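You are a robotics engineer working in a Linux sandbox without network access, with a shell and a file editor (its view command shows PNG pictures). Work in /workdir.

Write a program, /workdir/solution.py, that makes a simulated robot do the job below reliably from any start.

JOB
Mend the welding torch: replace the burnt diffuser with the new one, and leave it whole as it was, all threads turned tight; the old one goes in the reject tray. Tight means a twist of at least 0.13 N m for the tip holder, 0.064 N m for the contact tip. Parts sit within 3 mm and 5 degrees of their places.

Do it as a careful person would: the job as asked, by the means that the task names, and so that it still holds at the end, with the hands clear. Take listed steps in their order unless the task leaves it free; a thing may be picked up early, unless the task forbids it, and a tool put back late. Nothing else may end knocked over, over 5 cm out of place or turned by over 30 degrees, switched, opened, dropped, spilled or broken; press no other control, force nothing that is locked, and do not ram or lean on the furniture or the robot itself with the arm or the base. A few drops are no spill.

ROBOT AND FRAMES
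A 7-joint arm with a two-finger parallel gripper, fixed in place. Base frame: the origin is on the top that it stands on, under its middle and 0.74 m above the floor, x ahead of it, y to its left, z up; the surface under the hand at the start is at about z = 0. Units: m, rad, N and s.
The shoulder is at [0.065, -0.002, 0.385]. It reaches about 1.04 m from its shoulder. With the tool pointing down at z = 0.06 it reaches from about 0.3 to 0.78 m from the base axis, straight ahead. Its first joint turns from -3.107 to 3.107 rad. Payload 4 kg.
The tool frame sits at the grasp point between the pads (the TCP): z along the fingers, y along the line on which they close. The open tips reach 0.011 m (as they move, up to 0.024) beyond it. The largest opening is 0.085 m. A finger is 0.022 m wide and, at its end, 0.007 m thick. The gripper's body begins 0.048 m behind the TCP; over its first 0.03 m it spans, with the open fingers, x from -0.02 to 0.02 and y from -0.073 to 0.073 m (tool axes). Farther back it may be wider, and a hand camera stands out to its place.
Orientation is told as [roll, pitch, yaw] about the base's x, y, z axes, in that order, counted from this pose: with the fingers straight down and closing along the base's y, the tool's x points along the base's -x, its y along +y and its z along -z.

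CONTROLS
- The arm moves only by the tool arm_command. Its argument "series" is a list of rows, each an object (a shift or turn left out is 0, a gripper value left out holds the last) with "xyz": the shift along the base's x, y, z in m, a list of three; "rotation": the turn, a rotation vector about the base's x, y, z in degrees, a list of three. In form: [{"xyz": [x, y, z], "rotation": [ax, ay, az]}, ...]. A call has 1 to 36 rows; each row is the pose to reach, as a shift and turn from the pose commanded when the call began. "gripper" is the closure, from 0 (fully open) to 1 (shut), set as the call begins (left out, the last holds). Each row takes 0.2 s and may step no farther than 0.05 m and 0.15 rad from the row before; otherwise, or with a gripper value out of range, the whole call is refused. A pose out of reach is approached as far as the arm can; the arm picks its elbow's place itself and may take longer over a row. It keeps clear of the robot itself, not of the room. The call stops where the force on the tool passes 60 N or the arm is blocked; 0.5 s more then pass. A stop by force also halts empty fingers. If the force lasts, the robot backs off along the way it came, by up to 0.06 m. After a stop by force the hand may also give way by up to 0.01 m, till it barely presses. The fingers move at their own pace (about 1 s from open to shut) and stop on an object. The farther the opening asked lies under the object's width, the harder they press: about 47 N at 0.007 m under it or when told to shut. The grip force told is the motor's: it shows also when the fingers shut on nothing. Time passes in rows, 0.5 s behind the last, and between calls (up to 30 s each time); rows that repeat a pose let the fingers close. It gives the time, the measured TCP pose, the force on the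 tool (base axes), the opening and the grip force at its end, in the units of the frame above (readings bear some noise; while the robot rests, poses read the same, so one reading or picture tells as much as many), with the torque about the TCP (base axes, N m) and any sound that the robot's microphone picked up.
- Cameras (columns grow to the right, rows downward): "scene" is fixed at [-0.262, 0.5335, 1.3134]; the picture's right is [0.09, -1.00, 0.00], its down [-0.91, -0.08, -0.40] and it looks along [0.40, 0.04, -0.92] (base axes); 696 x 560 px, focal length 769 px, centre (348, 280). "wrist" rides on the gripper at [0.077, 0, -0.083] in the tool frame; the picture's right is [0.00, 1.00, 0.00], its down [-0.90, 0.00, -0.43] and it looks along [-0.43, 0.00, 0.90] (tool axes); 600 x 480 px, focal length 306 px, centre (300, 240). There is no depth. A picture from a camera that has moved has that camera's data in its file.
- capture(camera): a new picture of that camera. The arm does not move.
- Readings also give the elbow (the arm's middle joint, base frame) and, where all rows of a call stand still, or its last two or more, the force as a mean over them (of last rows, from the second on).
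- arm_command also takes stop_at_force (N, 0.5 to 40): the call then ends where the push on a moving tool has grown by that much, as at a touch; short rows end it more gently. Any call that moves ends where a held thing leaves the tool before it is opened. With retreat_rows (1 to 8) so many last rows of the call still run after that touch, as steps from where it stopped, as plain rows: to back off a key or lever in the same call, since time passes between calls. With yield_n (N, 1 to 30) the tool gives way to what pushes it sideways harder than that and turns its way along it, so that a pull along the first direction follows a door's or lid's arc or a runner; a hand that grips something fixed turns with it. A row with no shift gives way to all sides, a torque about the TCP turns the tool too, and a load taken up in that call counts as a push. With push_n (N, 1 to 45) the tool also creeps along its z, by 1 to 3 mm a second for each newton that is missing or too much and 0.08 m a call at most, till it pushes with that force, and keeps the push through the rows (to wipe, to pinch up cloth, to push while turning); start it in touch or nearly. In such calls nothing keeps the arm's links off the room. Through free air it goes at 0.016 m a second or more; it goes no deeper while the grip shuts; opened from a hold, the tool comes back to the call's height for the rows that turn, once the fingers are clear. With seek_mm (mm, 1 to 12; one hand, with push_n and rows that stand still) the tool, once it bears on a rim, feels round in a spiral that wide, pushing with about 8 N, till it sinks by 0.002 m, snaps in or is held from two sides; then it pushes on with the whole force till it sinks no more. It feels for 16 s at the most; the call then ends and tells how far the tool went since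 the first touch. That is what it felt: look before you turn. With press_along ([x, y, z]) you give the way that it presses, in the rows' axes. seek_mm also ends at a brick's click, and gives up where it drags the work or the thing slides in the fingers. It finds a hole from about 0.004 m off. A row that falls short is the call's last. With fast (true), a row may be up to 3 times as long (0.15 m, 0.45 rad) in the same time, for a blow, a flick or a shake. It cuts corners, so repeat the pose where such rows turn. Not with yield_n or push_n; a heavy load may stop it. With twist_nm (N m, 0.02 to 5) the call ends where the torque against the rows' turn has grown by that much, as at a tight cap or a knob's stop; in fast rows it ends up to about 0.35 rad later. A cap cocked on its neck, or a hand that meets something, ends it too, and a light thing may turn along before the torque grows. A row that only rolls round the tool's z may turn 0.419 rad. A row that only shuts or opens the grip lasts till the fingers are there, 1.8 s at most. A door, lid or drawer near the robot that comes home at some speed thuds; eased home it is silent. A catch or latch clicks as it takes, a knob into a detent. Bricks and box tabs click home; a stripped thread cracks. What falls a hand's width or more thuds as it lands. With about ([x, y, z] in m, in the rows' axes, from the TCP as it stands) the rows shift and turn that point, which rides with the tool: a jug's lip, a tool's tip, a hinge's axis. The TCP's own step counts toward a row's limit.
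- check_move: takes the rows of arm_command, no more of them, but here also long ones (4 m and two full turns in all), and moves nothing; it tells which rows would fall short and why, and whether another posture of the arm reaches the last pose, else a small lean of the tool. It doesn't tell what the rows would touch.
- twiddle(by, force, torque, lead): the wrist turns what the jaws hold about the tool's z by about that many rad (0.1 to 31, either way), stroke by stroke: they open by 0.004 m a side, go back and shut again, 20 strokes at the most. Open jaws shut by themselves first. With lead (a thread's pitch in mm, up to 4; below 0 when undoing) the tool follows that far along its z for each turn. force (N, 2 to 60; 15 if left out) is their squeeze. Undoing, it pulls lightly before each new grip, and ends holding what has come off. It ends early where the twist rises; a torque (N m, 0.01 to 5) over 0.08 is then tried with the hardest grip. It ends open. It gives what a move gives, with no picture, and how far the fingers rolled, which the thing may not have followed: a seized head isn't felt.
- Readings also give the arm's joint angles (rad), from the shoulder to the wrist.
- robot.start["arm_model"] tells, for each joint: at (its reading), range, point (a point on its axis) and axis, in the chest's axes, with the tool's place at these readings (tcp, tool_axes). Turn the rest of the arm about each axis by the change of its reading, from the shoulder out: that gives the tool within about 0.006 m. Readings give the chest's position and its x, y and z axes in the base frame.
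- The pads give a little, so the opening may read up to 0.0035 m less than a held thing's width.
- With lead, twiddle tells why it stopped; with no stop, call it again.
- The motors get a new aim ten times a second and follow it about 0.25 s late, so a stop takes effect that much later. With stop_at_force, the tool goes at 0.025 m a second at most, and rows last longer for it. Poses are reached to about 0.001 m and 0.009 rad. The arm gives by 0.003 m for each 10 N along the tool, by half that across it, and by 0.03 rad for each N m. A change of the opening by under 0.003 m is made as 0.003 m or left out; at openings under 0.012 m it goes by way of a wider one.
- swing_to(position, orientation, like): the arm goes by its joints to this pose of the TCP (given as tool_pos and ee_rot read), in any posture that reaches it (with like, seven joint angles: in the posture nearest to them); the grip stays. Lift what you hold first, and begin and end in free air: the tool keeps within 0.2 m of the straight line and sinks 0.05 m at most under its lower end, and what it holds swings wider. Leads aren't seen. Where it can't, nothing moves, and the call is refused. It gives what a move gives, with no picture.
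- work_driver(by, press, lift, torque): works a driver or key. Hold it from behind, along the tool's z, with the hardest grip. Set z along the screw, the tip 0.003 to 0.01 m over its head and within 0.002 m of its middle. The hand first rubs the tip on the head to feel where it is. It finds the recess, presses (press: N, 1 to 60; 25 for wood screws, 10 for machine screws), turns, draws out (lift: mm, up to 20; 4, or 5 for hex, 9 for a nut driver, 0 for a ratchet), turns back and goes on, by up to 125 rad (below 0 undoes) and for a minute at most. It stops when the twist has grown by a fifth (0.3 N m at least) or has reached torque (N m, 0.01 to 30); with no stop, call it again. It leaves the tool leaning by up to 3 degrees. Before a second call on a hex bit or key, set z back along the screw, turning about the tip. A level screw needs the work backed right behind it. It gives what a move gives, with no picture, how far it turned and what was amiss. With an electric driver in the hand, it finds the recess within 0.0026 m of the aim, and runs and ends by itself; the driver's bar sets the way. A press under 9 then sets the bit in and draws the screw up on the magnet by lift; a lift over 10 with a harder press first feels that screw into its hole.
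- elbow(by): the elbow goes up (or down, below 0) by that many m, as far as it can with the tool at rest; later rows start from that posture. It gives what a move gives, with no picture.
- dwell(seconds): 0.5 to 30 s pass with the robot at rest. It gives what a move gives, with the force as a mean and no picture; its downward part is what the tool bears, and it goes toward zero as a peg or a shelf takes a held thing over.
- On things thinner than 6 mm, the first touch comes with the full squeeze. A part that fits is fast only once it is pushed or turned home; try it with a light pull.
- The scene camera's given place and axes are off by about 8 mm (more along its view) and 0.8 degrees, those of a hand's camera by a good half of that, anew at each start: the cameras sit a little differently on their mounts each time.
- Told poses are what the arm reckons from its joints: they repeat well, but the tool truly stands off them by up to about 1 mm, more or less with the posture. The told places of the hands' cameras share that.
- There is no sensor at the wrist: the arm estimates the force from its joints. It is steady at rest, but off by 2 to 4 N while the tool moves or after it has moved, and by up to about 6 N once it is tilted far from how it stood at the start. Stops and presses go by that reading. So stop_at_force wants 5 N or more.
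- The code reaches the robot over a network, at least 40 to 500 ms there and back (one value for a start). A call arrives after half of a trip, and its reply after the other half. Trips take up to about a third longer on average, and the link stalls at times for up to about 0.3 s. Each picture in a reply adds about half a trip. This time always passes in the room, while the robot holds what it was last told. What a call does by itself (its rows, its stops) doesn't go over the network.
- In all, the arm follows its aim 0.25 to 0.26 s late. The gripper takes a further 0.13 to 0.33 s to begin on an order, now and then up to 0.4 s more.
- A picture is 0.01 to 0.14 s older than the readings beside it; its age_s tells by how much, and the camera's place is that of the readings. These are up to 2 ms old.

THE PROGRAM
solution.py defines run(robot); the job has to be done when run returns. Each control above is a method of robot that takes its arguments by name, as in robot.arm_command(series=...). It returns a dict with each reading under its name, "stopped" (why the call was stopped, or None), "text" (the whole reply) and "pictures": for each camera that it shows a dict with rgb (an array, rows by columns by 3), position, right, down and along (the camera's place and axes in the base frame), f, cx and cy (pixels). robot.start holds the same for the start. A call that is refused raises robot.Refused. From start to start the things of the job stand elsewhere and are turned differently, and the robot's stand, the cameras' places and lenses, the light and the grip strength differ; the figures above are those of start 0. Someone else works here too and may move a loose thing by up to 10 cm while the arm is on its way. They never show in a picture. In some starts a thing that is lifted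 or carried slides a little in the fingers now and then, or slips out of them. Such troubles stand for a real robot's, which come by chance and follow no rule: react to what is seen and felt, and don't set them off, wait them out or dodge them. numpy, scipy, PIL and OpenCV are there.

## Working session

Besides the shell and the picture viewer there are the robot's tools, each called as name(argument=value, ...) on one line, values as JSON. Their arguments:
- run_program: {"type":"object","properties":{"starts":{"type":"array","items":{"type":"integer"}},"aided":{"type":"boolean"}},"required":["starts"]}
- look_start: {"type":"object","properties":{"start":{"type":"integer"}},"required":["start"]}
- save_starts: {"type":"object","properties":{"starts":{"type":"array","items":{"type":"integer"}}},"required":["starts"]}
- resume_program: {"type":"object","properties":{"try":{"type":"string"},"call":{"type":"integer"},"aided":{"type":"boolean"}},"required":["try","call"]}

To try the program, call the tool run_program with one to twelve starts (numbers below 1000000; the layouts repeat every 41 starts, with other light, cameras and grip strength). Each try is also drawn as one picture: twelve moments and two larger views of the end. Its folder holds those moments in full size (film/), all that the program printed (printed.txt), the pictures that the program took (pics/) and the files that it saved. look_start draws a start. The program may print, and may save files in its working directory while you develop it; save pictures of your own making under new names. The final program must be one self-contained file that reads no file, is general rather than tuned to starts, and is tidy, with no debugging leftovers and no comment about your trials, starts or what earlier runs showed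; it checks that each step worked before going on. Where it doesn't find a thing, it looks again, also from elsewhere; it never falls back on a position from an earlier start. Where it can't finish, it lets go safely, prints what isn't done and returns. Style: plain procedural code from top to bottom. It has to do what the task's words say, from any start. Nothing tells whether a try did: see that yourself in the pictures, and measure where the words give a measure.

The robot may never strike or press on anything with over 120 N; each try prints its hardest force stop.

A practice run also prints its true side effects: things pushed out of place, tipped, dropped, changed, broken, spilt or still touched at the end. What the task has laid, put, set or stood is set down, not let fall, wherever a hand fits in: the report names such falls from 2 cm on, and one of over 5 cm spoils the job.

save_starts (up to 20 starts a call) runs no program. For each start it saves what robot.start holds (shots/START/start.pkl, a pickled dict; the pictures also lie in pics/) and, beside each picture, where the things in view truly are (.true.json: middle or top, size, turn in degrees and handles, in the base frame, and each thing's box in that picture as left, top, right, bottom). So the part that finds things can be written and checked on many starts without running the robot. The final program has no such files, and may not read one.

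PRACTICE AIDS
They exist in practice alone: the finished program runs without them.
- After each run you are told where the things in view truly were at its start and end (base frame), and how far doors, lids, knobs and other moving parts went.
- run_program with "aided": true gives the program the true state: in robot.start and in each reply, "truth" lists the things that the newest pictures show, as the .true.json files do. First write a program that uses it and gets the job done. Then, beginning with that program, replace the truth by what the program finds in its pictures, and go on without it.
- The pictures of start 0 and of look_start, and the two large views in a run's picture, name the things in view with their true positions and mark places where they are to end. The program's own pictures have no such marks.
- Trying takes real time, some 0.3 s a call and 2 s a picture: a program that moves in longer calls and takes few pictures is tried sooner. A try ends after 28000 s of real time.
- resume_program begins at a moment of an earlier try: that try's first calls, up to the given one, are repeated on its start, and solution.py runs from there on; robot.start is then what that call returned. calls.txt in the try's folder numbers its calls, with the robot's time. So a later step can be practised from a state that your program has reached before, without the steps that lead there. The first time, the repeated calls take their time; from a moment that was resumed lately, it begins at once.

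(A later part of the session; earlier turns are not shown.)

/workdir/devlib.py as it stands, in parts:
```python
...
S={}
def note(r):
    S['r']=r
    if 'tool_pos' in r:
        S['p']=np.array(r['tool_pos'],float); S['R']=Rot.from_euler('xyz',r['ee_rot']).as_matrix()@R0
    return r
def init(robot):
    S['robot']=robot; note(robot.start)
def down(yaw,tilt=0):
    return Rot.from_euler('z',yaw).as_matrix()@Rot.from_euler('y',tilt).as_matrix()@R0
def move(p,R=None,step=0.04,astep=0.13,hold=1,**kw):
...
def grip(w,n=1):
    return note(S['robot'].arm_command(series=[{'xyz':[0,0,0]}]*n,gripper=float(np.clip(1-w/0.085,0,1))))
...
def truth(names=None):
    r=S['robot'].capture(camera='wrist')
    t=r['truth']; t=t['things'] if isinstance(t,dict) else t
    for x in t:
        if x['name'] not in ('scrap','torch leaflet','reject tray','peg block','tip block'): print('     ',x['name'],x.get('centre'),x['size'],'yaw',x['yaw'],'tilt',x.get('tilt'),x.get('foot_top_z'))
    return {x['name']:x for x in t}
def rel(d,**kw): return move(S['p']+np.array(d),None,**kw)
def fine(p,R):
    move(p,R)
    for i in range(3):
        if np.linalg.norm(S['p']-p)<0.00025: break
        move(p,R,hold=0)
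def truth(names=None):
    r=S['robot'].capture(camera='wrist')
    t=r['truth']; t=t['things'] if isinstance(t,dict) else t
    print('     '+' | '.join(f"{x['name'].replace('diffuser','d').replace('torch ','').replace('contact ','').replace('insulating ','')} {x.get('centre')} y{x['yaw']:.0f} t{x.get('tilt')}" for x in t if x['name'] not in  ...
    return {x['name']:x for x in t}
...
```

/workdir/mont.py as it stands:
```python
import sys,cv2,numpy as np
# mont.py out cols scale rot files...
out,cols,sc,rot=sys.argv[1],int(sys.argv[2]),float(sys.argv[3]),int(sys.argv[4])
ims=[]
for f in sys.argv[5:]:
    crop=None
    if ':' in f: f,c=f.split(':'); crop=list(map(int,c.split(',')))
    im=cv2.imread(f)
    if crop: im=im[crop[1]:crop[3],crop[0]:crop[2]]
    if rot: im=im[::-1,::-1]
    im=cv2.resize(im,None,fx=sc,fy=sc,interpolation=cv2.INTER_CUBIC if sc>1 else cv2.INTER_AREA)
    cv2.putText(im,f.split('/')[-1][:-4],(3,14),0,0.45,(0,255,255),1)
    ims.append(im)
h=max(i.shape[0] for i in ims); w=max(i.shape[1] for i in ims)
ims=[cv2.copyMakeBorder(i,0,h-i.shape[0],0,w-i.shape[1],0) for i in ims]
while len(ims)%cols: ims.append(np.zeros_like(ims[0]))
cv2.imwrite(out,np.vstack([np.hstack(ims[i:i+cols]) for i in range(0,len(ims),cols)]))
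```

```bash
cd /workdir; head -32 runs/009_start8/printed.txt | sed 's/stopped in row \([0-9]*\): the force on the tool changed[^|;]*;[^|]*/stop\1/g' | cut -c1-250;  P=runs/009_start8/pics; python3 mont.py v/a.png 7 1.0 0 $(ls $P/*wrist.png | tail -n 28 | head -21| sed 's/$/:170,130,430,420/')
```

```text
== tray |  | t: 419.6 ; p: [0.74,0.1296,0.0454] ; r: [0.002,0.0,-1.576] ; force: [-1.5,1.1,0.2] ; T: [0.01,-0.08,0.07] ; w: 0.02 ; gf: 26.5
     burnt diffuser [0.74, 0.129, 0.026] y-180 t0
== down | stop10| t: 422.7 ; p: [0.7409,0.1294,0.0322] ; r: [0.002,0.002,-1.577] ; force: [-0.7,-1.0,0.8] ; T: [0.27,-0.05,0.18] ; w: 0.02 ; gf: 27.2 ; stop10
     burnt diffuser [0.741, 0.129, 0.013] y-180 t0
     burnt diffuser [0.74, 0.13, 0.013] y-180 t0
     burnt diffuser [0.739, 0.13, 0.013] y-180 t0
     new diffuser [0.619, 0.288, 0.009] y-97 t0
     new diffuser [0.619, 0.288, 0.009] y-97 t0
     new diffuser [0.619, 0.288, 0.009] y-97 t0
== grip |  | t: 437.6 ; p: [0.619,0.288,0.0274] ; r: [-0.003,0.0,-1.569] ; F: [-1.64,0.37,-0.13] ; T: [0.14,-0.11,0.09] ; w: 0.0195 ; gf: 40.8
     new diffuser [0.619, 0.288, 0.009] y-97 t0
     new diffuser [0.619, 0.288, 0.182] y-97 t0
     insulating ring [0.519, 0.12, 0.109] y-180 t0 | new diffuser [0.52, 0.121, 0.181] y-97 t0
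== over |  | t: 446.6 ; p: [0.5204,0.1193,0.1703] ; r: [0.007,0.002,-1.576] ; force: [-2.3,0.6,-1.5] ; T: [0.08,-0.27,0.1] ; w: 0.0195 ; gf: 40.5
     insulating ring [0.519, 0.12, 0.109] y-180 t0 | new diffuser [0.52, 0.12, 0.151] y-97 t0
== down | stop19| t: 451.4 ; p: [0.52,0.12,0.1385] ; r: [0.005,0.002,-1.576] ; force: [-1.7,1.2,0.6] ; T: [-0.15,-0.12,0.13] ; w: 0.0195 ; gf: 40.6 ; stop19
     insulating ring [0.52, 0.12, 0.109] y-180 t0 | new diffuser [0.52, 0.121, 0.12] y-97 t0
     insulating ring [0.52, 0.12, 0.109] y-180 t0 | new diffuser [0.52, 0.121, 0.12] y-97 t0
     insulating ring [0.52, 0.12, 0.109] y-180 t0 | new diffuser [0.52, 0.121, 0.12] y-97 t0
     new diffuser [0.52, 0.121, 0.12] y-97 t0 | tip holder [0.52, 0.21, 0.011] y179 t0 | contact tip [0.52, 0.21, 0.032] y179 t0
== grip |  | t: 465.0 ; p: [0.5202,0.21,0.0279] ; r: [0.0,0.0,-2.613] ; F: [-0.74,1.13,-0.85] ; T: [-0.06,-0.06,0.17] ; w: 0.0168 ; gf: 42.0
     new diffuser [0.52, 0.121, 0.12] y-97 t0 | tip holder [0.52, 0.21, 0.011] y-180 t0 | contact tip [0.52, 0.21, 0.032] y-180 t0
     new diffuser [0.52, 0.121, 0.12] y-97 t0 | tip holder [0.52, 0.209, 0.183] y180 t0 | contact tip [0.52, 0.209, 0.204] y180 t0
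     new diffuser [0.52, 0.121, 0.12] y-97 t0 | tip holder [0.52, 0.12, 0.183] y-120 t0 | contact tip [0.52, 0.12, 0.204] y-120 t0
== over |  | t: 474.8 ; p: [0.5195,0.1205,0.1703] ; r: [-0.002,0.002,-1.573] ; force: [-2.7,0.2,-2.7] ; T: [0.11,-0.26,0.07] ; w: 0.0168 ; gf: 41.6
     new diffuser [0.52, 0.121, 0.12] y-97 t0 | tip holder [0.519, 0.12, 0.154] y-120 t0 | contact tip [0.519, 0.12, 0.174] y-120 t0
== down | stop8| t: 477.5 ; p: [0.5204,0.1204,0.1641] ; r: [0.0,0.002,-1.573] ; force: [0.1,0.8,0.1] ; T: [0.08,-0.07,0.13] ; w: 0.0168 ; gf: 41.8 ; stop8
     new diffuser [0.52, 0.121, 0.12] y-97 t0 | tip holder [0.52, 0.12, 0.147] y-120 t0 | contact tip [0.52, 0.12, 0.168] y-120 t0
== tw |  | t: 500.4 ; p: [0.5205,0.1198,0.1638] ; r: [0.003,0.002,1.573] ; F: [-1.28,1.36,0.34] ; T: [-0.08,0.01,0.03] ; w: 0.0264 ; gf: 0.1 ; fingers rolled: 6.283 ; strokes: 3
     new diffuser [0.52, 0.121, 0.12] y-97 t0 | tip holder [0.52, 0.12, 0.146] y-120 t0 | contact tip [0.52, 0.12, 0.167] y-120 t0
== tw |  | t: 530.1 ; p: [0.5204,0.1202,0.162] ; r: [0.002,-0.007,1.576] ; F: [-1.89,1.18,0.4] ; T: [-0.06,-0.26,0.11] ; w: 0.0259 ; gf: 0.1 ; fingers rolled: 6.283 ; strokes: 3
     new diffuser [0.52, 0.121, 0.12] y-97 t0 | tip holder [0.52, 0.12, 0.145] y-120 t0 | contact tip [0.52, 0.12, 0.166] y-120 t0
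```

View /workdir/v/a.png

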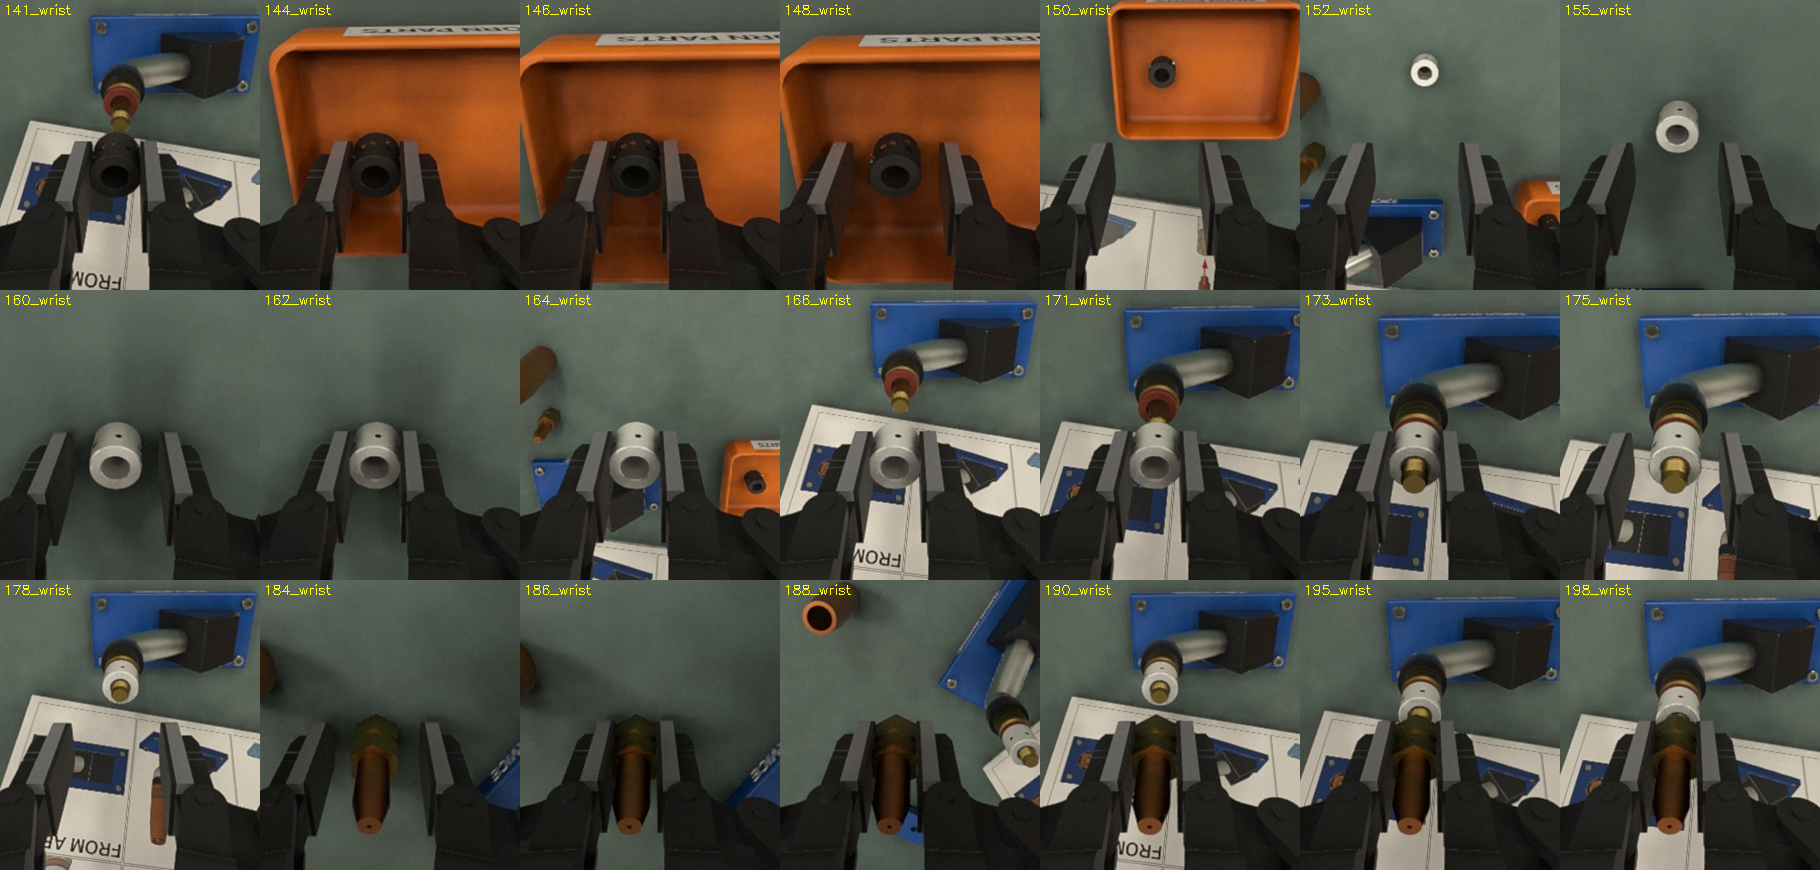

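```bash
cd /workdir; tail -4 runs/009_start8/calls.txt; cat >> devlib.py <<'E'
def show(tag,r=None):
    import re
    r=r or S['r']
    skip=('chest','elbow','joint','joints allow','stopped','force:' if 'mean force' in r else 'zzz')
    st=(r['stopped'] or '')[:90]
    print('==',tag,'|',st,'|',' ; '.join(l for l in r['text'].split('\n') if not l.startswith(skip)).replace('tool_pos','p').replace('ft_torque','T').replace('grip_width','w').replace('grasp_force','gf').replace('mean force','F').replace('ee_rot','r').replace(', ',','))
E
cat > main.py <<'E'
def run(robot):
    init(robot)
    S['names']=['tip holder','contact tip']
    T=np.array([0.52,0.12,0]); Y=-np.pi/2
    Z=lambda z:T+[0,0,z]
    grip(0.03)
    move(Z(0.18),down(Y)); 
    for tq in (0.07,0.1,0.15,0.2,0.3,0.5,0.8):
        r=note(robot.twiddle(by=1.0,force=30,lead=1.0,torque=tq)); show('tip %.2f'%tq); truth()
        move(Z(0.18),down(Y)); 
    grip(0.03)
    t=truth()
    Y2=np.radians((t['tip holder']['yaw']+30+90+30)%60-30-90-30+30); print(np.degrees(Y2))
    for tq in (0.2,0.3,0.45,0.6,1.0):
        move(Z(0.158),down(Y2)); 
        r=note(robot.twiddle(by=1.0,force=30,lead=1.25,torque=tq)); show('holder %.2f'%tq); truth()
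E
cat devlib.py main.py > solution.py
```

```text
184 649.4 s capture
185 655.4 s arm_command
186 667.9 s twiddle
187 668.1 s capture
```

resume_program(try="runs/009_start8", call=187, aided=true)

```text
start 8: the program ran to its end; ended at 828 s after 40 calls; force stops 0; side effects: none; picture: runs/010_start8/film.png
truly, at the start (base frame, m): new diffuser middle [0.619, 0.288, 0.009], turned -97.0 degrees; contact tip middle [0.52, 0.12, 0.161], turned -180.0 degrees; torch nozzle middle [0.52, 0.12, 0.133], turned 180.0 degrees; scrap top [0.77, 0.13, 0.004], turned 180.0 degrees; peg block middle [0.35, 0.18, 0.01], turned 180.0 degrees; tip block middle [0.31, 0.08, 0.007], turned 180.0 degrees
truly, at the end (base frame, m): insulating ring middle [0.52, 0.12, 0.108], turned 179.0 degrees; new diffuser middle [0.52, 0.121, 0.12], turned -100.0 degrees; tip holder middle [0.52, 0.12, 0.14], turned -151.0 degrees; contact tip middle [0.52, 0.12, 0.16], turned -151.0 degrees; torch nozzle middle [0.52, 0.27, 0.043], turned -180.0 degrees; burnt diffuser middle [0.739, 0.13, 0.013], turned -180.0 degrees; scrap top [0.769, 0.13, 0.004], turned 180.0 degrees; torch leaflet middle [0.613, -0.08, 0.133], turned 169.0 degrees; peg block middle [0.35, 0.18, 0.01], turned 180.0 degrees; tip block middle [0.31, 0.08, 0.007], turned 180.0 degrees; reject tray middle [0.769, 0.13, 0.015], turned 180.0 degrees
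 tip [0.52, 0.12, 0.161] y-129 t0
== tip 0.30 |  | t: 736.0 ; p: [0.5197,0.1202,0.1799] ; r: [0.002,-0.003,-2.569] ; F: [-0.64,1.16,0.53] ; T: [0.02,-0.06,0.17] ; w: 0.0184 ; gf: 0.0 ; fingers rolled: 0.995 ; strokes: 1
     tip holder [0.52, 0.12, 0.14] y-134 t0 | contact tip [0.52, 0.12, 0.16] y-134 t0
== tip 0.50 |  | t: 746.9 ; p: [0.5197,0.12,0.1803] ; r: [-0.005,0.002,-2.571] ; F: [-1.68,1.18,0.83] ; T: [0.06,-0.11,0.11] ; w: 0.0176 ; gf: 0.0 ; fingers rolled: 0.995 ; strokes: 1
     tip holder [0.52, 0.12, 0.14] y-135 t0 | contact tip [0.52, 0.12, 0.16] y-135 t0
== tip 0.80 |  | t: 756.6 ; p: [0.5204,0.1205,0.1798] ; r: [0.0,-0.002,-2.571] ; F: [-0.94,1.05,-1.19] ; T: [0.01,-0.07,0.1] ; w: 0.0184 ; gf: 0.1 ; fingers rolled: 0.995 ; strokes: 1
     tip holder [0.52, 0.12, 0.14] y-136 t0 | contact tip [0.52, 0.12, 0.16] y-136 t0
     tip holder [0.52, 0.12, 0.14] y-136 t0 | contact tip [0.52, 0.12, 0.16] y-136 t0
-106.0
== holder 0.20 | the twist at the wrist rose to the torque asked for | t: 775.2 ; p: [0.52,0.1198,0.1583] ; r: [0.0,0.007,-1.87] ; F: [-1.45,-0.6,-1.2] ; T: [0.3,-0.16,0.06] ; w: 0.0259 ; gf: 0.1 ; fingers rolled: 0.0 ; strokes: 2
     tip holder [0.52, 0.12, 0.14] y-137 t0 | contact tip [0.52, 0.12, 0.16] y-138 t0
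== holder 0.30 | the twist at the wrist rose to the torque asked for | t: 789.3 ; p: [0.52,0.12,0.1583] ; r: [0.0,0.002,-1.897] ; F: [-2.93,1.25,-1.7] ; T: [-0.06,-0.34,0.14] ; w: 0.0259 ; gf: 0.0 ; fingers rolled: 0.017 ; strokes: 2
     tip holder [0.52, 0.12, 0.14] y-139 t0 | contact tip [0.52, 0.12, 0.16] y-139 t0
== holder 0.45 | the twist at the wrist rose to the torque asked for | t: 803.3 ; p: [0.5201,0.1202,0.158] ; r: [0.0,0.001,-1.997] ; F: [-2.46,1.16,-0.79] ; T: [-0.01,-0.46,0.11] ; w: 0.0259 ; gf: 0.0 ; fingers rolled: 0.035 ; strokes: 2
     tip holder [0.52, 0.12, 0.14] y-145 t0 | contact tip [0.52, 0.12, 0.16] y-145 t0
== holder 0.60 | the twist at the wrist rose to the torque asked for | t: 817.7 ; p: [0.5202,0.1204,0.158] ; r: [0.002,0.004,-2.12] ; F: [-1.68,1.02,-0.32] ; T: [-0.01,-0.21,0.11] ; w: 0.0272 ; gf: 0.0 ; fingers rolled: 0.175 ; strokes: 2
     tip holder [0.52, 0.12, 0.14] y-150 t0 | contact tip [0.52, 0.12, 0.16] y-150 t0
== holder 1.00 |  | t: 827.1 ; p: [0.5197,0.1202,0.1582] ; r: [-0.004,-0.003,-2.854] ; F: [-1.86,0.6,-1.1] ; T: [0.04,-0.16,0.14] ; w: 0.0288 ; gf: 0.1 ; fingers rolled: 0.995 ; strokes: 1
     tip holder [0.52, 0.12, 0.14] y-151 t0 | contact tip [0.52, 0.12, 0.16] y-151 t0
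```

```bash
cd /workdir; cat $(ls -d runs/* | tail -1)/printed.txt | sed 's/p: \[[^]]*\] ;//; s/F: \[[^]]*\] ;//; s/\[0.52, 0.12, /[/g' | cut -c1-250
```

```text
== tip 0.07 | the twist at the wrist rose to the torque asked for | t: 683.1 ;  r: [-0.002,0.0,-1.611] ;  T: [0.09,0.02,0.01] ; w: 0.0176 ; gf: 0.0 ; fingers rolled: 0.035 ; strokes: 2
     tip holder [0.14] y-131 t0 | contact tip [0.161] y-127 t0
== tip 0.10 | the twist at the wrist rose to the torque asked for | t: 696.8 ;  r: [-0.002,0.004,-1.71] ;  T: [-0.04,0.09,0.04] ; w: 0.0184 ; gf: 0.0 ; fingers rolled: 0.035 ; strokes: 2
     tip holder [0.14] y-131 t0 | contact tip [0.161] y-129 t0
== tip 0.15 | the twist at the wrist rose to the torque asked for | t: 711.1 ;  r: [-0.002,0.003,-1.792] ;  T: [0.0,-0.2,0.16] ; w: 0.0184 ; gf: 0.1 ; fingers rolled: 0.035 ; strokes: 2
     tip holder [0.14] y-132 t0 | contact tip [0.161] y-129 t0
== tip 0.20 | the twist at the wrist rose to the torque asked for | t: 725.4 ;  r: [-0.004,0.005,-1.834] ;  T: [-0.21,-0.2,0.1] ; w: 0.0184 ; gf: 0.0 ; fingers rolled: 0.035 ; strokes: 2
     tip holder [0.14] y-132 t0 | contact tip [0.161] y-129 t0
== tip 0.30 |  | t: 736.0 ;  r: [0.002,-0.003,-2.569] ;  T: [0.02,-0.06,0.17] ; w: 0.0184 ; gf: 0.0 ; fingers rolled: 0.995 ; strokes: 1
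     tip holder [0.14] y-134 t0 | contact tip [0.16] y-134 t0
== tip 0.50 |  | t: 746.9 ;  r: [-0.005,0.002,-2.571] ;  T: [0.06,-0.11,0.11] ; w: 0.0176 ; gf: 0.0 ; fingers rolled: 0.995 ; strokes: 1
     tip holder [0.14] y-135 t0 | contact tip [0.16] y-135 t0
== tip 0.80 |  | t: 756.6 ;  r: [0.0,-0.002,-2.571] ;  T: [0.01,-0.07,0.1] ; w: 0.0184 ; gf: 0.1 ; fingers rolled: 0.995 ; strokes: 1
     tip holder [0.14] y-136 t0 | contact tip [0.16] y-136 t0
     tip holder [0.14] y-136 t0 | contact tip [0.16] y-136 t0
-106.0
== holder 0.20 | the twist at the wrist rose to the torque asked for | t: 775.2 ;  r: [0.0,0.007,-1.87] ;  T: [0.3,-0.16,0.06] ; w: 0.0259 ; gf: 0.1 ; fingers rolled: 0.0 ; strokes: 2
     tip holder [0.14] y-137 t0 | contact tip [0.16] y-138 t0
== holder 0.30 | the twist at the wrist rose to the torque asked for | t: 789.3 ;  r: [0.0,0.002,-1.897] ;  T: [-0.06,-0.34,0.14] ; w: 0.0259 ; gf: 0.0 ; fingers rolled: 0.017 ; strokes: 2
     tip holder [0.14] y-139 t0 | contact tip [0.16] y-139 t0
== holder 0.45 | the twist at the wrist rose to the torque asked for | t: 803.3 ;  r: [0.0,0.001,-1.997] ;  T: [-0.01,-0.46,0.11] ; w: 0.0259 ; gf: 0.0 ; fingers rolled: 0.035 ; strokes: 2
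     tip holder [0.14] y-145 t0 | contact tip [0.16] y-145 t0
== holder 0.60 | the twist at the wrist rose to the torque asked for | t: 817.7 ;  r: [0.002,0.004,-2.12] ;  T: [-0.01,-0.21,0.11] ; w: 0.0272 ; gf: 0.0 ; fingers rolled: 0.175 ; strokes: 2
     tip holder [0.14] y-150 t0 | contact tip [0.16] y-150 t0
== holder 1.00 |  | t: 827.1 ;  r: [-0.004,-0.003,-2.854] ;  T: [0.04,-0.16,0.14] ; w: 0.0288 ; gf: 0.1 ; fingers rolled: 0.995 ; strokes: 1
     tip holder [0.14] y-151 t0 | contact tip [0.16] y-151 t0
```

```bash
cd /workdir; cat >> devlib.py <<'E'
def yaws(r=None):
    r=r or S['r']
    return ' '.join(f"{x['name'][-6:]} {x['yaw']:.0f}" for x in r['truth'] if x['name'] in S['names'])
def tq(n=12):
    v=[]
    for i in range(n):
        r=note(S['robot'].dwell(seconds=0.5)); v.append(r['ft_torque'][2])
    return f"Tz {np.mean(v):.3f}+-{np.std(v)/np.sqrt(n):.3f} yaw {np.degrees(r['ee_rot'][2]):.1f} j7 {r['joint angles'][6]} | {yaws()}"
def turn(deg,**kw):
    n=int(np.ceil(abs(deg)/5))
    return note(S['robot'].arm_command(series=[{'xyz':[0,0,0],'rotation':[0,0,deg*(i+1)/n]} for i in range(n)],**kw))
E
cat > main.py <<'E'
def run(robot):
    init(robot)
    S['names']=['tip holder','contact tip']
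    T=np.array([0.52,0.12,0]); Y=-np.pi/2
    Z=lambda z:T+[0,0,z]
    grip(0.03)
    fine(Z(0.178),down(Y)); truth(); print('free',tq())
    grip(0.0); show('grip'); print('gripped',tq())
    for d in [-2]*4+[2]*14+[-2]*16:
        turn(d); print(d,tq(6))
    grip(0.03); print('open',tq())
    fine(Z(0.157),down(Y)); truth(); print('free',tq())
    grip(0.0); show('grip'); print('gripped',tq())
    for d in [2]*14+[-2]*20:
        turn(d); print(d,tq(6))
    grip(0.03); print('open',tq())
E
cat devlib.py main.py > solution.py
```

```text
(no output)
```

resume_program(try="runs/006_start8", call=37, aided=true)

```text
start 8: the program ran to its end; ended at 729 s after 563 calls; force stops 0; side effects: none; picture: runs/011_start8/film.png
truly, at the start (base frame, m): new diffuser middle [0.619, 0.288, 0.009], turned -97.0 degrees; contact tip middle [0.52, 0.12, 0.161], turned -180.0 degrees; torch nozzle middle [0.52, 0.12, 0.133], turned 180.0 degrees; scrap top [0.77, 0.13, 0.004], turned 180.0 degrees; peg block middle [0.35, 0.18, 0.01], turned 180.0 degrees; tip block middle [0.31, 0.08, 0.007], turned 180.0 degrees
truly, at the end (base frame, m): insulating ring middle [0.52, 0.12, 0.108], turned 178.0 degrees; new diffuser middle [0.619, 0.288, 0.009], turned -97.0 degrees; tip holder middle [0.52, 0.12, 0.14], turned 168.0 degrees; contact tip middle [0.52, 0.12, 0.16], turned 168.0 degrees; torch nozzle middle [0.52, 0.27, 0.043], turned -180.0 degrees; burnt diffuser middle [0.52, 0.12, 0.12], turned 176.0 degrees; scrap top [0.77, 0.13, 0.004], turned 180.0 degrees; torch leaflet middle [0.613, -0.08, 0.133], turned 169.0 degrees; peg block middle [0.35, 0.18, 0.01], turned 180.0 degrees; tip block middle [0.31, 0.08, 0.007], turned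 180.0 degrees; reject tray middle [0.77, 0.13, 0.015], turned 180.0 degrees
 y177 t0
free Tz 0.077+-0.003 yaw -90.2 j7 1.129 | holder 177 ct tip 177
== grip |  | t: 409.0 ; p: [0.5203,0.1202,0.1565] ; r: [0.0,-0.002,-1.576] ; F: [-2.2,1.13,-1.15] ; T: [-0.11,-0.31,0.06] ; w: 0.0173 ; gf: 46.8
gripped Tz 0.107+-0.006 yaw -90.3 j7 1.127 | holder 178 ct tip 178
2 Tz 0.042+-0.014 yaw -88.1 j7 1.155 | holder -179 ct tip -179
2 Tz 0.160+-0.006 yaw -86.1 j7 1.182 | holder -177 ct tip -177
2 Tz 0.068+-0.003 yaw -84.1 j7 1.21 | holder -175 ct tip -175
2 Tz 0.068+-0.003 yaw -82.1 j7 1.236 | holder -173 ct tip -173
2 Tz 0.065+-0.004 yaw -80.3 j7 1.258 | holder -171 ct tip -171
2 Tz 0.118+-0.004 yaw -78.1 j7 1.288 | holder -169 ct tip -169
2 Tz 0.102+-0.002 yaw -76.0 j7 1.316 | holder -167 ct tip -167
2 Tz 0.102+-0.005 yaw -74.3 j7 1.339 | holder -165 ct tip -165
2 Tz 0.098+-0.004 yaw -72.0 j7 1.368 | holder -163 ct tip -163
2 Tz 0.107+-0.003 yaw -70.3 j7 1.391 | holder -161 ct tip -161
2 Tz 0.060+-0.005 yaw -68.1 j7 1.421 | holder -159 ct tip -159
2 Tz 0.007+-0.003 yaw -66.4 j7 1.443 | holder -157 ct tip -157
2 Tz 0.092+-0.004 yaw -64.1 j7 1.473 | holder -155 ct tip -155
2 Tz 0.193+-0.005 yaw -62.2 j7 1.499 | holder -153 ct tip -153
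-2 Tz -0.010+-0.006 yaw -63.9 j7 1.477 | holder -154 ct tip -154
-2 Tz 0.143+-0.003 yaw -66.1 j7 1.447 | holder -156 ct tip -156
-2 Tz 0.057+-0.004 yaw -68.3 j7 1.417 | holder -159 ct tip -159
-2 Tz 0.063+-0.002 yaw -70.1 j7 1.393 | holder -160 ct tip -160
-2 Tz 0.063+-0.004 yaw -72.3 j7 1.363 | holder -163 ct tip -163
-2 Tz 0.120+-0.003 yaw -74.1 j7 1.339 | holder -164 ct tip -164
-2 Tz 0.050+-0.002 yaw -76.3 j7 1.309 | holder -167 ct tip -167
-2 Tz 0.157+-0.002 yaw -78.0 j7 1.285 | holder -168 ct tip -168
-2 Tz 0.057+-0.002 yaw -80.0 j7 1.258 | holder -170 ct tip -170
-2 Tz 0.093+-0.007 yaw -82.3 j7 1.229 | holder -173 ct tip -173
-2 Tz 0.177+-0.004 yaw -84.0 j7 1.206 | holder -174 ct tip -174
-2 Tz 0.110+-0.007 yaw -86.1 j7 1.176 | holder -176 ct tip -176
-2 Tz 0.192+-0.005 yaw -88.3 j7 1.147 | holder -178 ct tip -178
-2 Tz 0.135+-0.008 yaw -90.1 j7 1.122 | holder 180 ct tip 180
-2 Tz 0.155+-0.008 yaw -92.2 j7 1.094 | holder 178 ct tip 178
-2 Tz 0.173+-0.033 yaw -94.2 j7 1.068 | holder 176 ct tip 176
-2 Tz 0.028+-0.051 yaw -95.9 j7 1.045 | holder 174 ct tip 174
-2 Tz 0.147+-0.032 yaw -97.8 j7 1.019 | holder 172 ct tip 172
-2 Tz 0.163+-0.048 yaw -100.0 j7 0.991 | holder 170 ct tip 170
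-2 Tz 0.137+-0.030 yaw -101.9 j7 0.965 | holder 168 ct tip 168
open Tz 0.095+-0.001 yaw -101.9 j7 0.965 | holder 168 ct tip 168
```

```bash
cd /workdir; cat $(ls -d runs/* | tail -1)/printed.txt | head -60 | cut -c1-150
```

```text
     tip holder [0.52, 0.12, 0.14] y-180 t0 | contact tip [0.52, 0.12, 0.161] y-180 t0
free Tz 0.067+-0.003 yaw -90.3 j7 1.127 | holder -180 ct tip -180
== grip |  | t: 68.5 ; p: [0.5201,0.1192,0.1782] ; r: [0.0,-0.003,-1.576] ; F: [-0.32,1.01,-0.85] ; T: [0.0,-0.2,0.03] ; w: 0.012 ; gf: 46.9
gripped Tz 0.033+-0.003 yaw -90.3 j7 1.127 | holder -180 ct tip -180
-2 Tz 0.038+-0.006 yaw -92.0 j7 1.103 | holder 179 ct tip 178
-2 Tz 0.028+-0.004 yaw -94.2 j7 1.073 | holder 177 ct tip 177
-2 Tz 0.068+-0.007 yaw -96.2 j7 1.045 | holder 177 ct tip 176
-2 Tz 0.108+-0.009 yaw -98.2 j7 1.019 | holder 176 ct tip 176
2 Tz 0.007+-0.006 yaw -96.2 j7 1.045 | holder 177 ct tip 178
2 Tz -0.010+-0.004 yaw -94.2 j7 1.072 | holder 177 ct tip -180
2 Tz 0.025+-0.004 yaw -92.3 j7 1.098 | holder 177 ct tip -178
2 Tz -0.023+-0.002 yaw -90.2 j7 1.124 | holder 178 ct tip -176
2 Tz 0.065+-0.002 yaw -88.2 j7 1.152 | holder 178 ct tip -174
2 Tz 0.075+-0.005 yaw -86.2 j7 1.178 | holder 178 ct tip -171
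2 Tz 0.098+-0.004 yaw -84.2 j7 1.206 | holder 179 ct tip -170
2 Tz 0.037+-0.003 yaw -82.2 j7 1.236 | holder 179 ct tip -167
2 Tz 0.023+-0.005 yaw -80.2 j7 1.264 | holder 179 ct tip -165
2 Tz 0.050+-0.006 yaw -78.5 j7 1.286 | holder 179 ct tip -164
2 Tz 0.018+-0.004 yaw -76.2 j7 1.318 | holder 180 ct tip -161
2 Tz 0.010+-0.003 yaw -74.3 j7 1.349 | holder 180 ct tip -159
2 Tz -0.013+-0.002 yaw -72.1 j7 1.374 | holder 180 ct tip -157
2 Tz -0.058+-0.003 yaw -70.1 j7 1.426 | holder -180 ct tip -155
-2 Tz -0.107+-0.003 yaw -72.2 j7 1.393 | holder -180 ct tip -156
-2 Tz 0.105+-0.005 yaw -74.3 j7 1.361 | holder -180 ct tip -158
-2 Tz 0.112+-0.007 yaw -76.2 j7 1.337 | holder -180 ct tip -160
-2 Tz -0.043+-0.004 yaw -78.0 j7 1.312 | holder -180 ct tip -161
-2 Tz -0.068+-0.004 yaw -80.4 j7 1.278 | holder -180 ct tip -164
-2 Tz 0.023+-0.005 yaw -82.2 j7 1.253 | holder 180 ct tip -165
-2 Tz -0.043+-0.002 yaw -84.4 j7 1.222 | holder 180 ct tip -167
-2 Tz 0.132+-0.004 yaw -86.1 j7 1.201 | holder 180 ct tip -168
-2 Tz -0.023+-0.003 yaw -88.2 j7 1.169 | holder 180 ct tip -170
-2 Tz 0.028+-0.008 yaw -90.2 j7 1.143 | holder 179 ct tip -172
-2 Tz 0.018+-0.002 yaw -92.1 j7 1.117 | holder 179 ct tip -174
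-2 Tz 0.145+-0.004 yaw -94.2 j7 1.089 | holder 179 ct tip -176
-2 Tz 0.008+-0.002 yaw -96.2 j7 1.061 | holder 179 ct tip -177
-2 Tz 0.052+-0.004 yaw -98.1 j7 1.035 | holder 178 ct tip -179
-2 Tz 0.097+-0.008 yaw -100.1 j7 1.007 | holder 178 ct tip 179
-2 Tz 0.058+-0.004 yaw -102.1 j7 0.979 | holder 177 ct tip 177
open Tz 0.036+-0.002 yaw -102.1 j7 0.979 | holder 177 ct tip 177
     tip holder [0.52, 0.12, 0.14] y177 t0 | contact tip [0.52, 0.12, 0.161] y177 t0
free Tz 0.077+-0.003 yaw -90.2 j7 1.129 | holder 177 ct tip 177
== grip |  | t: 409.0 ; p: [0.5203,0.1202,0.1565] ; r: [0.0,-0.002,-1.576] ; F: [-2.2,1.13,-1.15] ; T: [-0.11,-0.31,0.06] ; w: 0.0173 ; gf: 46.8
gripped Tz 0.107+-0.006 yaw -90.3 j7 1.127 | holder 178 ct tip 178
2 Tz 0.042+-0.014 yaw -88.1 j7 1.155 | holder -179 ct tip -179
2 Tz 0.160+-0.006 yaw -86.1 j7 1.182 | holder -177 ct tip -177
2 Tz 0.068+-0.003 yaw -84.1 j7 1.21 | holder -175 ct tip -175
2 Tz 0.068+-0.003 yaw -82.1 j7 1.236 | holder -173 ct tip -173
2 Tz 0.065+-0.004 yaw -80.3 j7 1.258 | holder -171 ct tip -171
2 Tz 0.118+-0.004 yaw -78.1 j7 1.288 | holder -169 ct tip -169
2 Tz 0.102+-0.002 yaw -76.0 j7 1.316 | holder -167 ct tip -167
2 Tz 0.102+-0.005 yaw -74.3 j7 1.339 | holder -165 ct tip -165
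2 Tz 0.098+-0.004 yaw -72.0 j7 1.368 | holder -163 ct tip -163
2 Tz 0.107+-0.003 yaw -70.3 j7 1.391 | holder -161 ct tip -161
2 Tz 0.060+-0.005 yaw -68.1 j7 1.421 | holder -159 ct tip -159
2 Tz 0.007+-0.003 yaw -66.4 j7 1.443 | holder -157 ct tip -157
2 Tz 0.092+-0.004 yaw -64.1 j7 1.473 | holder -155 ct tip -155
2 Tz 0.193+-0.005 yaw -62.2 j7 1.499 | holder -153 ct tip -153
-2 Tz -0.010+-0.006 yaw -63.9 j7 1.477 | holder -154 ct tip -154
-2 Tz 0.143+-0.003 yaw -66.1 j7 1.447 | holder -156 ct tip -156
-2 Tz 0.057+-0.004 yaw -68.3 j7 1.417 | holder -159 ct tip -159
```

```bash
cd /workdir; cat >> devlib.py <<'E'
def twist(deg,nm,per=0.7):
    n=min(36,int(np.ceil(abs(deg)/per)))
    y0=S['r']['ee_rot'][2]
    r=note(S['robot'].arm_command(series=[{'xyz':[0,0,0],'rotation':[0,0,deg*(i+1)/n]} for i in range(n)],twist_nm=nm))
    print(f"twist {deg} nm {nm}: hand moved {np.degrees(r['ee_rot'][2]-y0):.1f} | {yaws()} | Tz {r['ft_torque'][2]} | {(r['stopped'] or '')[:70]} {r.get('heard','')}")
    return r
E
cat > main.py <<'E'
def run(robot):
    init(robot)
    S['names']=['tip holder','contact tip']
    T=np.array([0.52,0.12,0]); Y=-np.pi/2
    Z=lambda z:T+[0,0,z]
    grip(0.03)
    fine(Z(0.178),down(Y)); truth()
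    grip(0.0); print(yaws())
    for back in (0.02,0.04,0.07):
        twist(-25,0.12); grip(0.025); print('open',yaws()); grip(0.0); print('shut',yaws())
        twist(10,back,0.5)
    twist(-25,0.12); grip(0.03); print('open',yaws())
    h=[x for x in S['r']['truth'] if x['name']=='tip holder'][0]['yaw']
    fine(Z(0.158),down(np.radians(h+30))); grip(0); print(yaws())
    for back in (0.04,0.08,0.14):
        twist(-25,0.22); grip(0.027); print('open',yaws()); grip(0.0); print('shut',yaws())
        twist(10,back,0.5)
    twist(-25,0.22); grip(0.045); print('open',yaws())
    S['names']=['torch nozzle']
    move(Z(0.23),down(Y)); move([0.52,0.27,0.23],down(Y)); fine(np.array([0.52,0.27,0.066]),down(Y)); grip(0.015); show('grip')
    move([0.52,0.27,0.26],down(Y)); fine(Z(0.255),down(Y)); truth()
    rel([0,0,-0.11],step=0.004,stop_at_force=6); show('down'); truth()
    for i in range(4):
        note(robot.arm_command(series=[{'xyz':[0,0,-0.0015]}]*3)); show('push'); print([x['centre'] for x in S['r']['truth'] if x['name']=='torch nozzle'])
    grip(0.045); show('open'); truth()
    move(Z(0.23),down(Y)); truth()
E
cat devlib.py main.py > solution.py
```

```text
(no output)
```

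resume_program(try="runs/009_start8", call=187, aided=true)

```text
start 8: the program ran to its end; ended at 756 s after 59 calls; force stops 0; side effects: none; picture: runs/012_start8/film.png
truly, at the start (base frame, m): new diffuser middle [0.619, 0.288, 0.009], turned -97.0 degrees; contact tip middle [0.52, 0.12, 0.161], turned -180.0 degrees; torch nozzle middle [0.52, 0.12, 0.133], turned 180.0 degrees; scrap top [0.77, 0.13, 0.004], turned 180.0 degrees; peg block middle [0.35, 0.18, 0.01], turned 180.0 degrees; tip block middle [0.31, 0.08, 0.007], turned 180.0 degrees
truly, at the end (base frame, m): contact tip middle [0.52, 0.12, 0.16], turned -140.0 degrees; torch nozzle middle [0.52, 0.12, 0.134], turned -180.0 degrees; burnt diffuser middle [0.739, 0.13, 0.013], turned -180.0 degrees; scrap top [0.769, 0.13, 0.004], turned 180.0 degrees; torch leaflet middle [0.613, -0.08, 0.133], turned 169.0 degrees; peg block middle [0.35, 0.18, 0.01], turned 180.0 degrees; tip block middle [0.31, 0.08, 0.007], turned 180.0 degrees; reject tray middle [0.769, 0.13, 0.015], turned 180.0 degrees
: the torque grew by the amount asked; the commanded p 
open holder -133 ct tip -133
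shut holder -133 ct tip -133
twist 10 nm 0.04: hand moved 0.2 | holder -133 ct tip -133 | Tz 0.12 | stopped in row 2: the torque grew by the amount asked; the commanded p 
twist -25 nm 0.22: hand moved -0.4 | holder -134 ct tip -134 | Tz 0.01 | stopped in row 3: the torque grew by the amount asked; the commanded p 
open holder -134 ct tip -134
shut holder -134 ct tip -134
twist 10 nm 0.08: hand moved 0.1 | holder -133 ct tip -133 | Tz 0.28 | stopped in row 2: the torque grew by the amount asked; the commanded p 
twist -25 nm 0.22: hand moved -0.3 | holder -134 ct tip -134 | Tz 0.26 | stopped in row 3: the torque grew by the amount asked; the commanded p 
open holder -134 ct tip -134
shut holder -134 ct tip -134
twist 10 nm 0.14: hand moved 0.4 | holder -133 ct tip -133 | Tz 0.36 | stopped in row 3: the torque grew by the amount asked; the commanded p 
twist -25 nm 0.22: hand moved -7.2 | holder -140 ct tip -140 | Tz 0.07 | stopped in row 12: the torque grew by the amount asked; the commanded  
open holder -140 ct tip -140
== grip |  | t: 734.8 ; p: [0.5195,0.2696,0.0652] ; r: [0.009,-0.002,-1.576] ; F: [-0.77,1.99,-1.04] ; T: [-0.21,0.03,0.09] ; w: 0.028 ; gf: 46.8
     torch nozzle [0.52, 0.12, 0.233] y-180 t0
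== down | stopped in row 27: the force on the tool changed by as much as was asked; the commanded po | t: 746.0 ; p: [0.5205,0.1201,0.1567] ; r: [0.002,-0.002,-1.573] ; force: [-1.1,2.4,0.4] ; T: [-0.27,-0.05,0.18] ; w: 0.028 ; gf: 46.3
     torch nozzle [0.52, 0.12, 0.134] y-180 t0
== push |  | t: 747.7 ; p: [0.5205,0.1201,0.1567] ; r: [0.002,-0.002,-1.573] ; F: [-1.45,2.2,2.35] ; T: [-0.22,-0.07,0.2] ; w: 0.028 ; gf: 46.8
[[0.52, 0.12, 0.134]]
== push |  | t: 749.1 ; p: [0.5205,0.1201,0.1566] ; r: [0.002,-0.002,-1.573] ; F: [-2.5,1.88,5.99] ; T: [-0.25,0.0,0.18] ; w: 0.028 ; gf: 47.3
[[0.52, 0.12, 0.134]]
== push |  | t: 750.4 ; p: [0.5206,0.1201,0.1566] ; r: [0.002,-0.002,-1.573] ; F: [-3.17,1.67,8.46] ; T: [-0.26,0.04,0.17] ; w: 0.028 ; gf: 46.9
[[0.52, 0.12, 0.134]]
== push |  | t: 751.8 ; p: [0.5206,0.1201,0.1566] ; r: [0.002,-0.002,-1.573] ; F: [-3.7,1.44,10.52] ; T: [-0.3,0.04,0.17] ; w: 0.028 ; gf: 47.1
[[0.52, 0.12, 0.134]]
== open |  | t: 753.5 ; p: [0.5203,0.12,0.1566] ; r: [0.002,-0.002,-1.573] ; F: [-1.65,2.7,0.73] ; T: [-0.26,-0.2,0.17] ; w: 0.0451 ; gf: 0.0
     torch nozzle [0.52, 0.12, 0.134] y-180 t0
     torch nozzle [0.52, 0.12, 0.134] y-180 t0
```

```bash
cd /workdir; cat $(ls -d runs/* | tail -1)/printed.txt | head -34 | cut -c1-170
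```

```text
     tip holder [0.52, 0.12, 0.14] y-131 t0 | contact tip [0.52, 0.12, 0.161] y-131 t0
holder -131 ct tip -131
twist -25 nm 0.12: hand moved -9.7 | holder -133 ct tip -132 | Tz 0.07 | stopped in row 16: the torque grew by the amount asked; the commanded  
open holder -133 ct tip -133
shut holder -133 ct tip -133
twist 10 nm 0.02: hand moved 0.2 | holder -132 ct tip -132 | Tz 0.1 | stopped in row 2: the torque grew by the amount asked; the commanded p 
twist -25 nm 0.12: hand moved -1.3 | holder -133 ct tip -133 | Tz 0.12 | stopped in row 3: the torque grew by the amount asked; the commanded p 
open holder -133 ct tip -133
shut holder -133 ct tip -133
twist 10 nm 0.04: hand moved 0.2 | holder -133 ct tip -132 | Tz 0.04 | stopped in row 2: the torque grew by the amount asked; the commanded p 
twist -25 nm 0.12: hand moved -0.6 | holder -133 ct tip -133 | Tz 0.01 | stopped in row 3: the torque grew by the amount asked; the commanded p 
open holder -133 ct tip -133
shut holder -133 ct tip -133
twist 10 nm 0.07: hand moved 0.3 | holder -133 ct tip -132 | Tz 0.06 | stopped in row 2: the torque grew by the amount asked; the commanded p 
twist -25 nm 0.12: hand moved -0.9 | holder -133 ct tip -133 | Tz 0.13 | stopped in row 3: the torque grew by the amount asked; the commanded p 
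open holder -133 ct tip -133
holder -133 ct tip -133
twist -25 nm 0.22: hand moved -0.7 | holder -133 ct tip -133 | Tz 0.06 | stopped in row 3: the torque grew by the amount asked; the commanded p 
open holder -133 ct tip -133
shut holder -133 ct tip -133
twist 10 nm 0.04: hand moved 0.2 | holder -133 ct tip -133 | Tz 0.12 | stopped in row 2: the torque grew by the amount asked; the commanded p 
twist -25 nm 0.22: hand moved -0.4 | holder -134 ct tip -134 | Tz 0.01 | stopped in row 3: the torque grew by the amount asked; the commanded p 
open holder -134 ct tip -134
shut holder -134 ct tip -134
twist 10 nm 0.08: hand moved 0.1 | holder -133 ct tip -133 | Tz 0.28 | stopped in row 2: the torque grew by the amount asked; the commanded p 
twist -25 nm 0.22: hand moved -0.3 | holder -134 ct tip -134 | Tz 0.26 | stopped in row 3: the torque grew by the amount asked; the commanded p 
open holder -134 ct tip -134
shut holder -134 ct tip -134
twist 10 nm 0.14: hand moved 0.4 | holder -133 ct tip -133 | Tz 0.36 | stopped in row 3: the torque grew by the amount asked; the commanded p 
twist -25 nm 0.22: hand moved -7.2 | holder -140 ct tip -140 | Tz 0.07 | stopped in row 12: the torque grew by the amount asked; the commanded  
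open holder -140 ct tip -140
== grip |  | t: 734.8 ; p: [0.5195,0.2696,0.0652] ; r: [0.009,-0.002,-1.576] ; F: [-0.77,1.99,-1.04] ; T: [-0.21,0.03,0.09] ; w: 0.028 ; gf: 46.8
     torch nozzle [0.52, 0.12, 0.233] y-180 t0
== down | stopped in row 27: the force on the tool changed by as much as was asked; the commanded po | t: 746.0 ; p: [0.5205,0.1201,0.1567] ; r: [0.002,-0.002,-1.573] ; f
```

```bash
cd /workdir; tail -7 runs/012_start8/calls.txt; cat > main.py <<'E'
def run(robot):
    init(robot)
    S['names']=['torch nozzle']
    T=np.array([0.52,0.12,0]); Y=-np.pi/2
    Z=lambda z:T+[0,0,z]
    for i in range(8):
        r=note(robot.arm_command(series=[{'xyz':[0,0,-0.001]}]*3)); show('push'); print([x['centre'] for x in S['r']['truth'] if x['name']=='torch nozzle'])
        if r['force'][2]>27: break
    grip(0.045); show('open'); truth()
    grip(0.02); show('shut')
    for i in range(5):
        r=note(robot.arm_command(series=[{'xyz':[0,0,0.0007]}]*3)); show('pull')
E
cat devlib.py main.py > solution.py
```

```text
240 749.1 s arm_command
241 750.4 s arm_command
242 751.8 s arm_command
243 753.5 s arm_command
244 753.8 s capture
245 755.2 s arm_command
246 755.5 s capture
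```

resume_program(try="runs/012_start8", call=242, aided=true)

```text
start 8: the program ran to its end; ended at 774 s after 16 calls; force stops 0; side effects: tn nozzle is still touched; picture: runs/013_start8/film.png
truly, at the start (base frame, m): new diffuser middle [0.619, 0.288, 0.009], turned -97.0 degrees; contact tip middle [0.52, 0.12, 0.161], turned -180.0 degrees; torch nozzle middle [0.52, 0.12, 0.133], turned 180.0 degrees; scrap top [0.77, 0.13, 0.004], turned 180.0 degrees; peg block middle [0.35, 0.18, 0.01], turned 180.0 degrees; tip block middle [0.31, 0.08, 0.007], turned 180.0 degrees
truly, at the end (base frame, m): contact tip middle [0.52, 0.12, 0.16], turned -140.0 degrees; torch nozzle middle [0.52, 0.12, 0.133], turned -180.0 degrees; burnt diffuser middle [0.739, 0.13, 0.013], turned -180.0 degrees; scrap top [0.769, 0.13, 0.004], turned 180.0 degrees; torch leaflet middle [0.613, -0.08, 0.133], turned 169.0 degrees; peg block middle [0.35, 0.18, 0.01], turned 180.0 degrees; tip block middle [0.31, 0.08, 0.007], turned 180.0 degrees; reject tray middle [0.769, 0.13, 0.015], turned 180.0 degrees
== push |  | t: 753.1 ; p: [0.5206,0.1201,0.1564] ; r: [0.0,-0.003,-1.573] ; F: [-4.25,1.27,12.54] ; T: [-0.31,0.08,0.17] ; w: 0.028 ; gf: 47.0
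[[0.52, 0.12, 0.134]]
== push |  | t: 754.5 ; p: [0.5206,0.1201,0.1563] ; r: [0.0,-0.003,-1.573] ; F: [-4.79,1.12,14.55] ; T: [-0.28,0.1,0.16] ; w: 0.028 ; gf: 46.8
[[0.52, 0.12, 0.134]]
== push |  | t: 755.8 ; p: [0.5207,0.1201,0.1563] ; r: [0.0,-0.003,-1.573] ; F: [-5.31,0.96,16.52] ; T: [-0.3,0.18,0.18] ; w: 0.028 ; gf: 46.3
[[0.52, 0.12, 0.134]]
== push |  | t: 757.2 ; p: [0.5206,0.1201,0.1563] ; r: [0.002,-0.003,-1.573] ; F: [-4.77,0.42,18.08] ; T: [-0.31,0.13,0.17] ; w: 0.028 ; gf: 46.5
[[0.52, 0.12, 0.134]]
== push |  | t: 758.5 ; p: [0.5208,0.1201,0.1562] ; r: [0.0,-0.003,-1.573] ; F: [-6.22,0.65,20.33] ; T: [-0.33,0.17,0.17] ; w: 0.028 ; gf: 46.4
[[0.521, 0.12, 0.134]]
== push |  | t: 760.0 ; p: [0.5207,0.1202,0.1561] ; r: [0.002,-0.005,-1.573] ; F: [-5.77,0.16,21.99] ; T: [-0.35,0.17,0.18] ; w: 0.028 ; gf: 46.3
[[0.521, 0.12, 0.134]]
== push |  | t: 761.3 ; p: [0.5202,0.1198,0.1553] ; r: [0.004,-0.004,-1.573] ; F: [-7.41,-1.28,22.99] ; T: [-0.19,0.05,0.24] ; w: 0.028 ; gf: 47.1 ; heard: snap
[[0.52, 0.12, 0.133]]
== push |  | t: 762.7 ; p: [0.5203,0.1198,0.1553] ; r: [0.004,-0.004,-1.573] ; F: [-9.38,-1.81,25.36] ; T: [-0.2,0.05,0.23] ; w: 0.028 ; gf: 46.8
[[0.52, 0.12, 0.133]]
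== open |  | t: 764.9 ; p: [0.5202,0.1197,0.1552] ; r: [0.004,-0.004,-1.573] ; F: [-1.04,1.79,0.22] ; T: [-0.17,-0.12,0.22] ; w: 0.0451 ; gf: 0.1
     torch nozzle [0.52, 0.12, 0.133] y-180 t0
== shut |  | t: 767.4 ; p: [0.5202,0.1197,0.1553] ; r: [0.004,-0.004,-1.573] ; F: [-1.05,1.8,0.25] ; T: [-0.16,-0.13,0.22] ; w: 0.028 ; gf: 45.8
== pull |  | t: 768.7 ; p: [0.5203,0.1198,0.1553] ; r: [0.004,-0.004,-1.573] ; F: [-8.27,-0.55,24.21] ; T: [-0.15,0.13,0.22] ; w: 0.028 ; gf: 45.6
== pull |  | t: 770.0 ; p: [0.5203,0.1198,0.1553] ; r: [0.002,-0.004,-1.573] ; F: [-8.45,-1.47,22.92] ; T: [-0.13,0.08,0.24] ; w: 0.028 ; gf: 45.9
== pull |  | t: 771.4 ; p: [0.5203,0.1198,0.1552] ; r: [0.002,-0.004,-1.573] ; F: [-8.54,-1.68,22.75] ; T: [-0.19,0.09,0.23] ; w: 0.028 ; gf: 45.6
== pull |  | t: 772.7 ; p: [0.5203,0.1198,0.1552] ; r: [0.004,-0.004,-1.573] ; F: [-7.1,-0.13,20.33] ; T: [-0.17,0.11,0.23] ; w: 0.028 ; gf: 45.6
== pull |  | t: 774.1 ; p: [0.5203,0.1198,0.1552] ; r: [0.002,-0.004,-1.573] ; F: [-7.3,-1.2,18.8] ; T: [-0.17,0.05,0.24] ; w: 0.028 ; gf: 46.0
```

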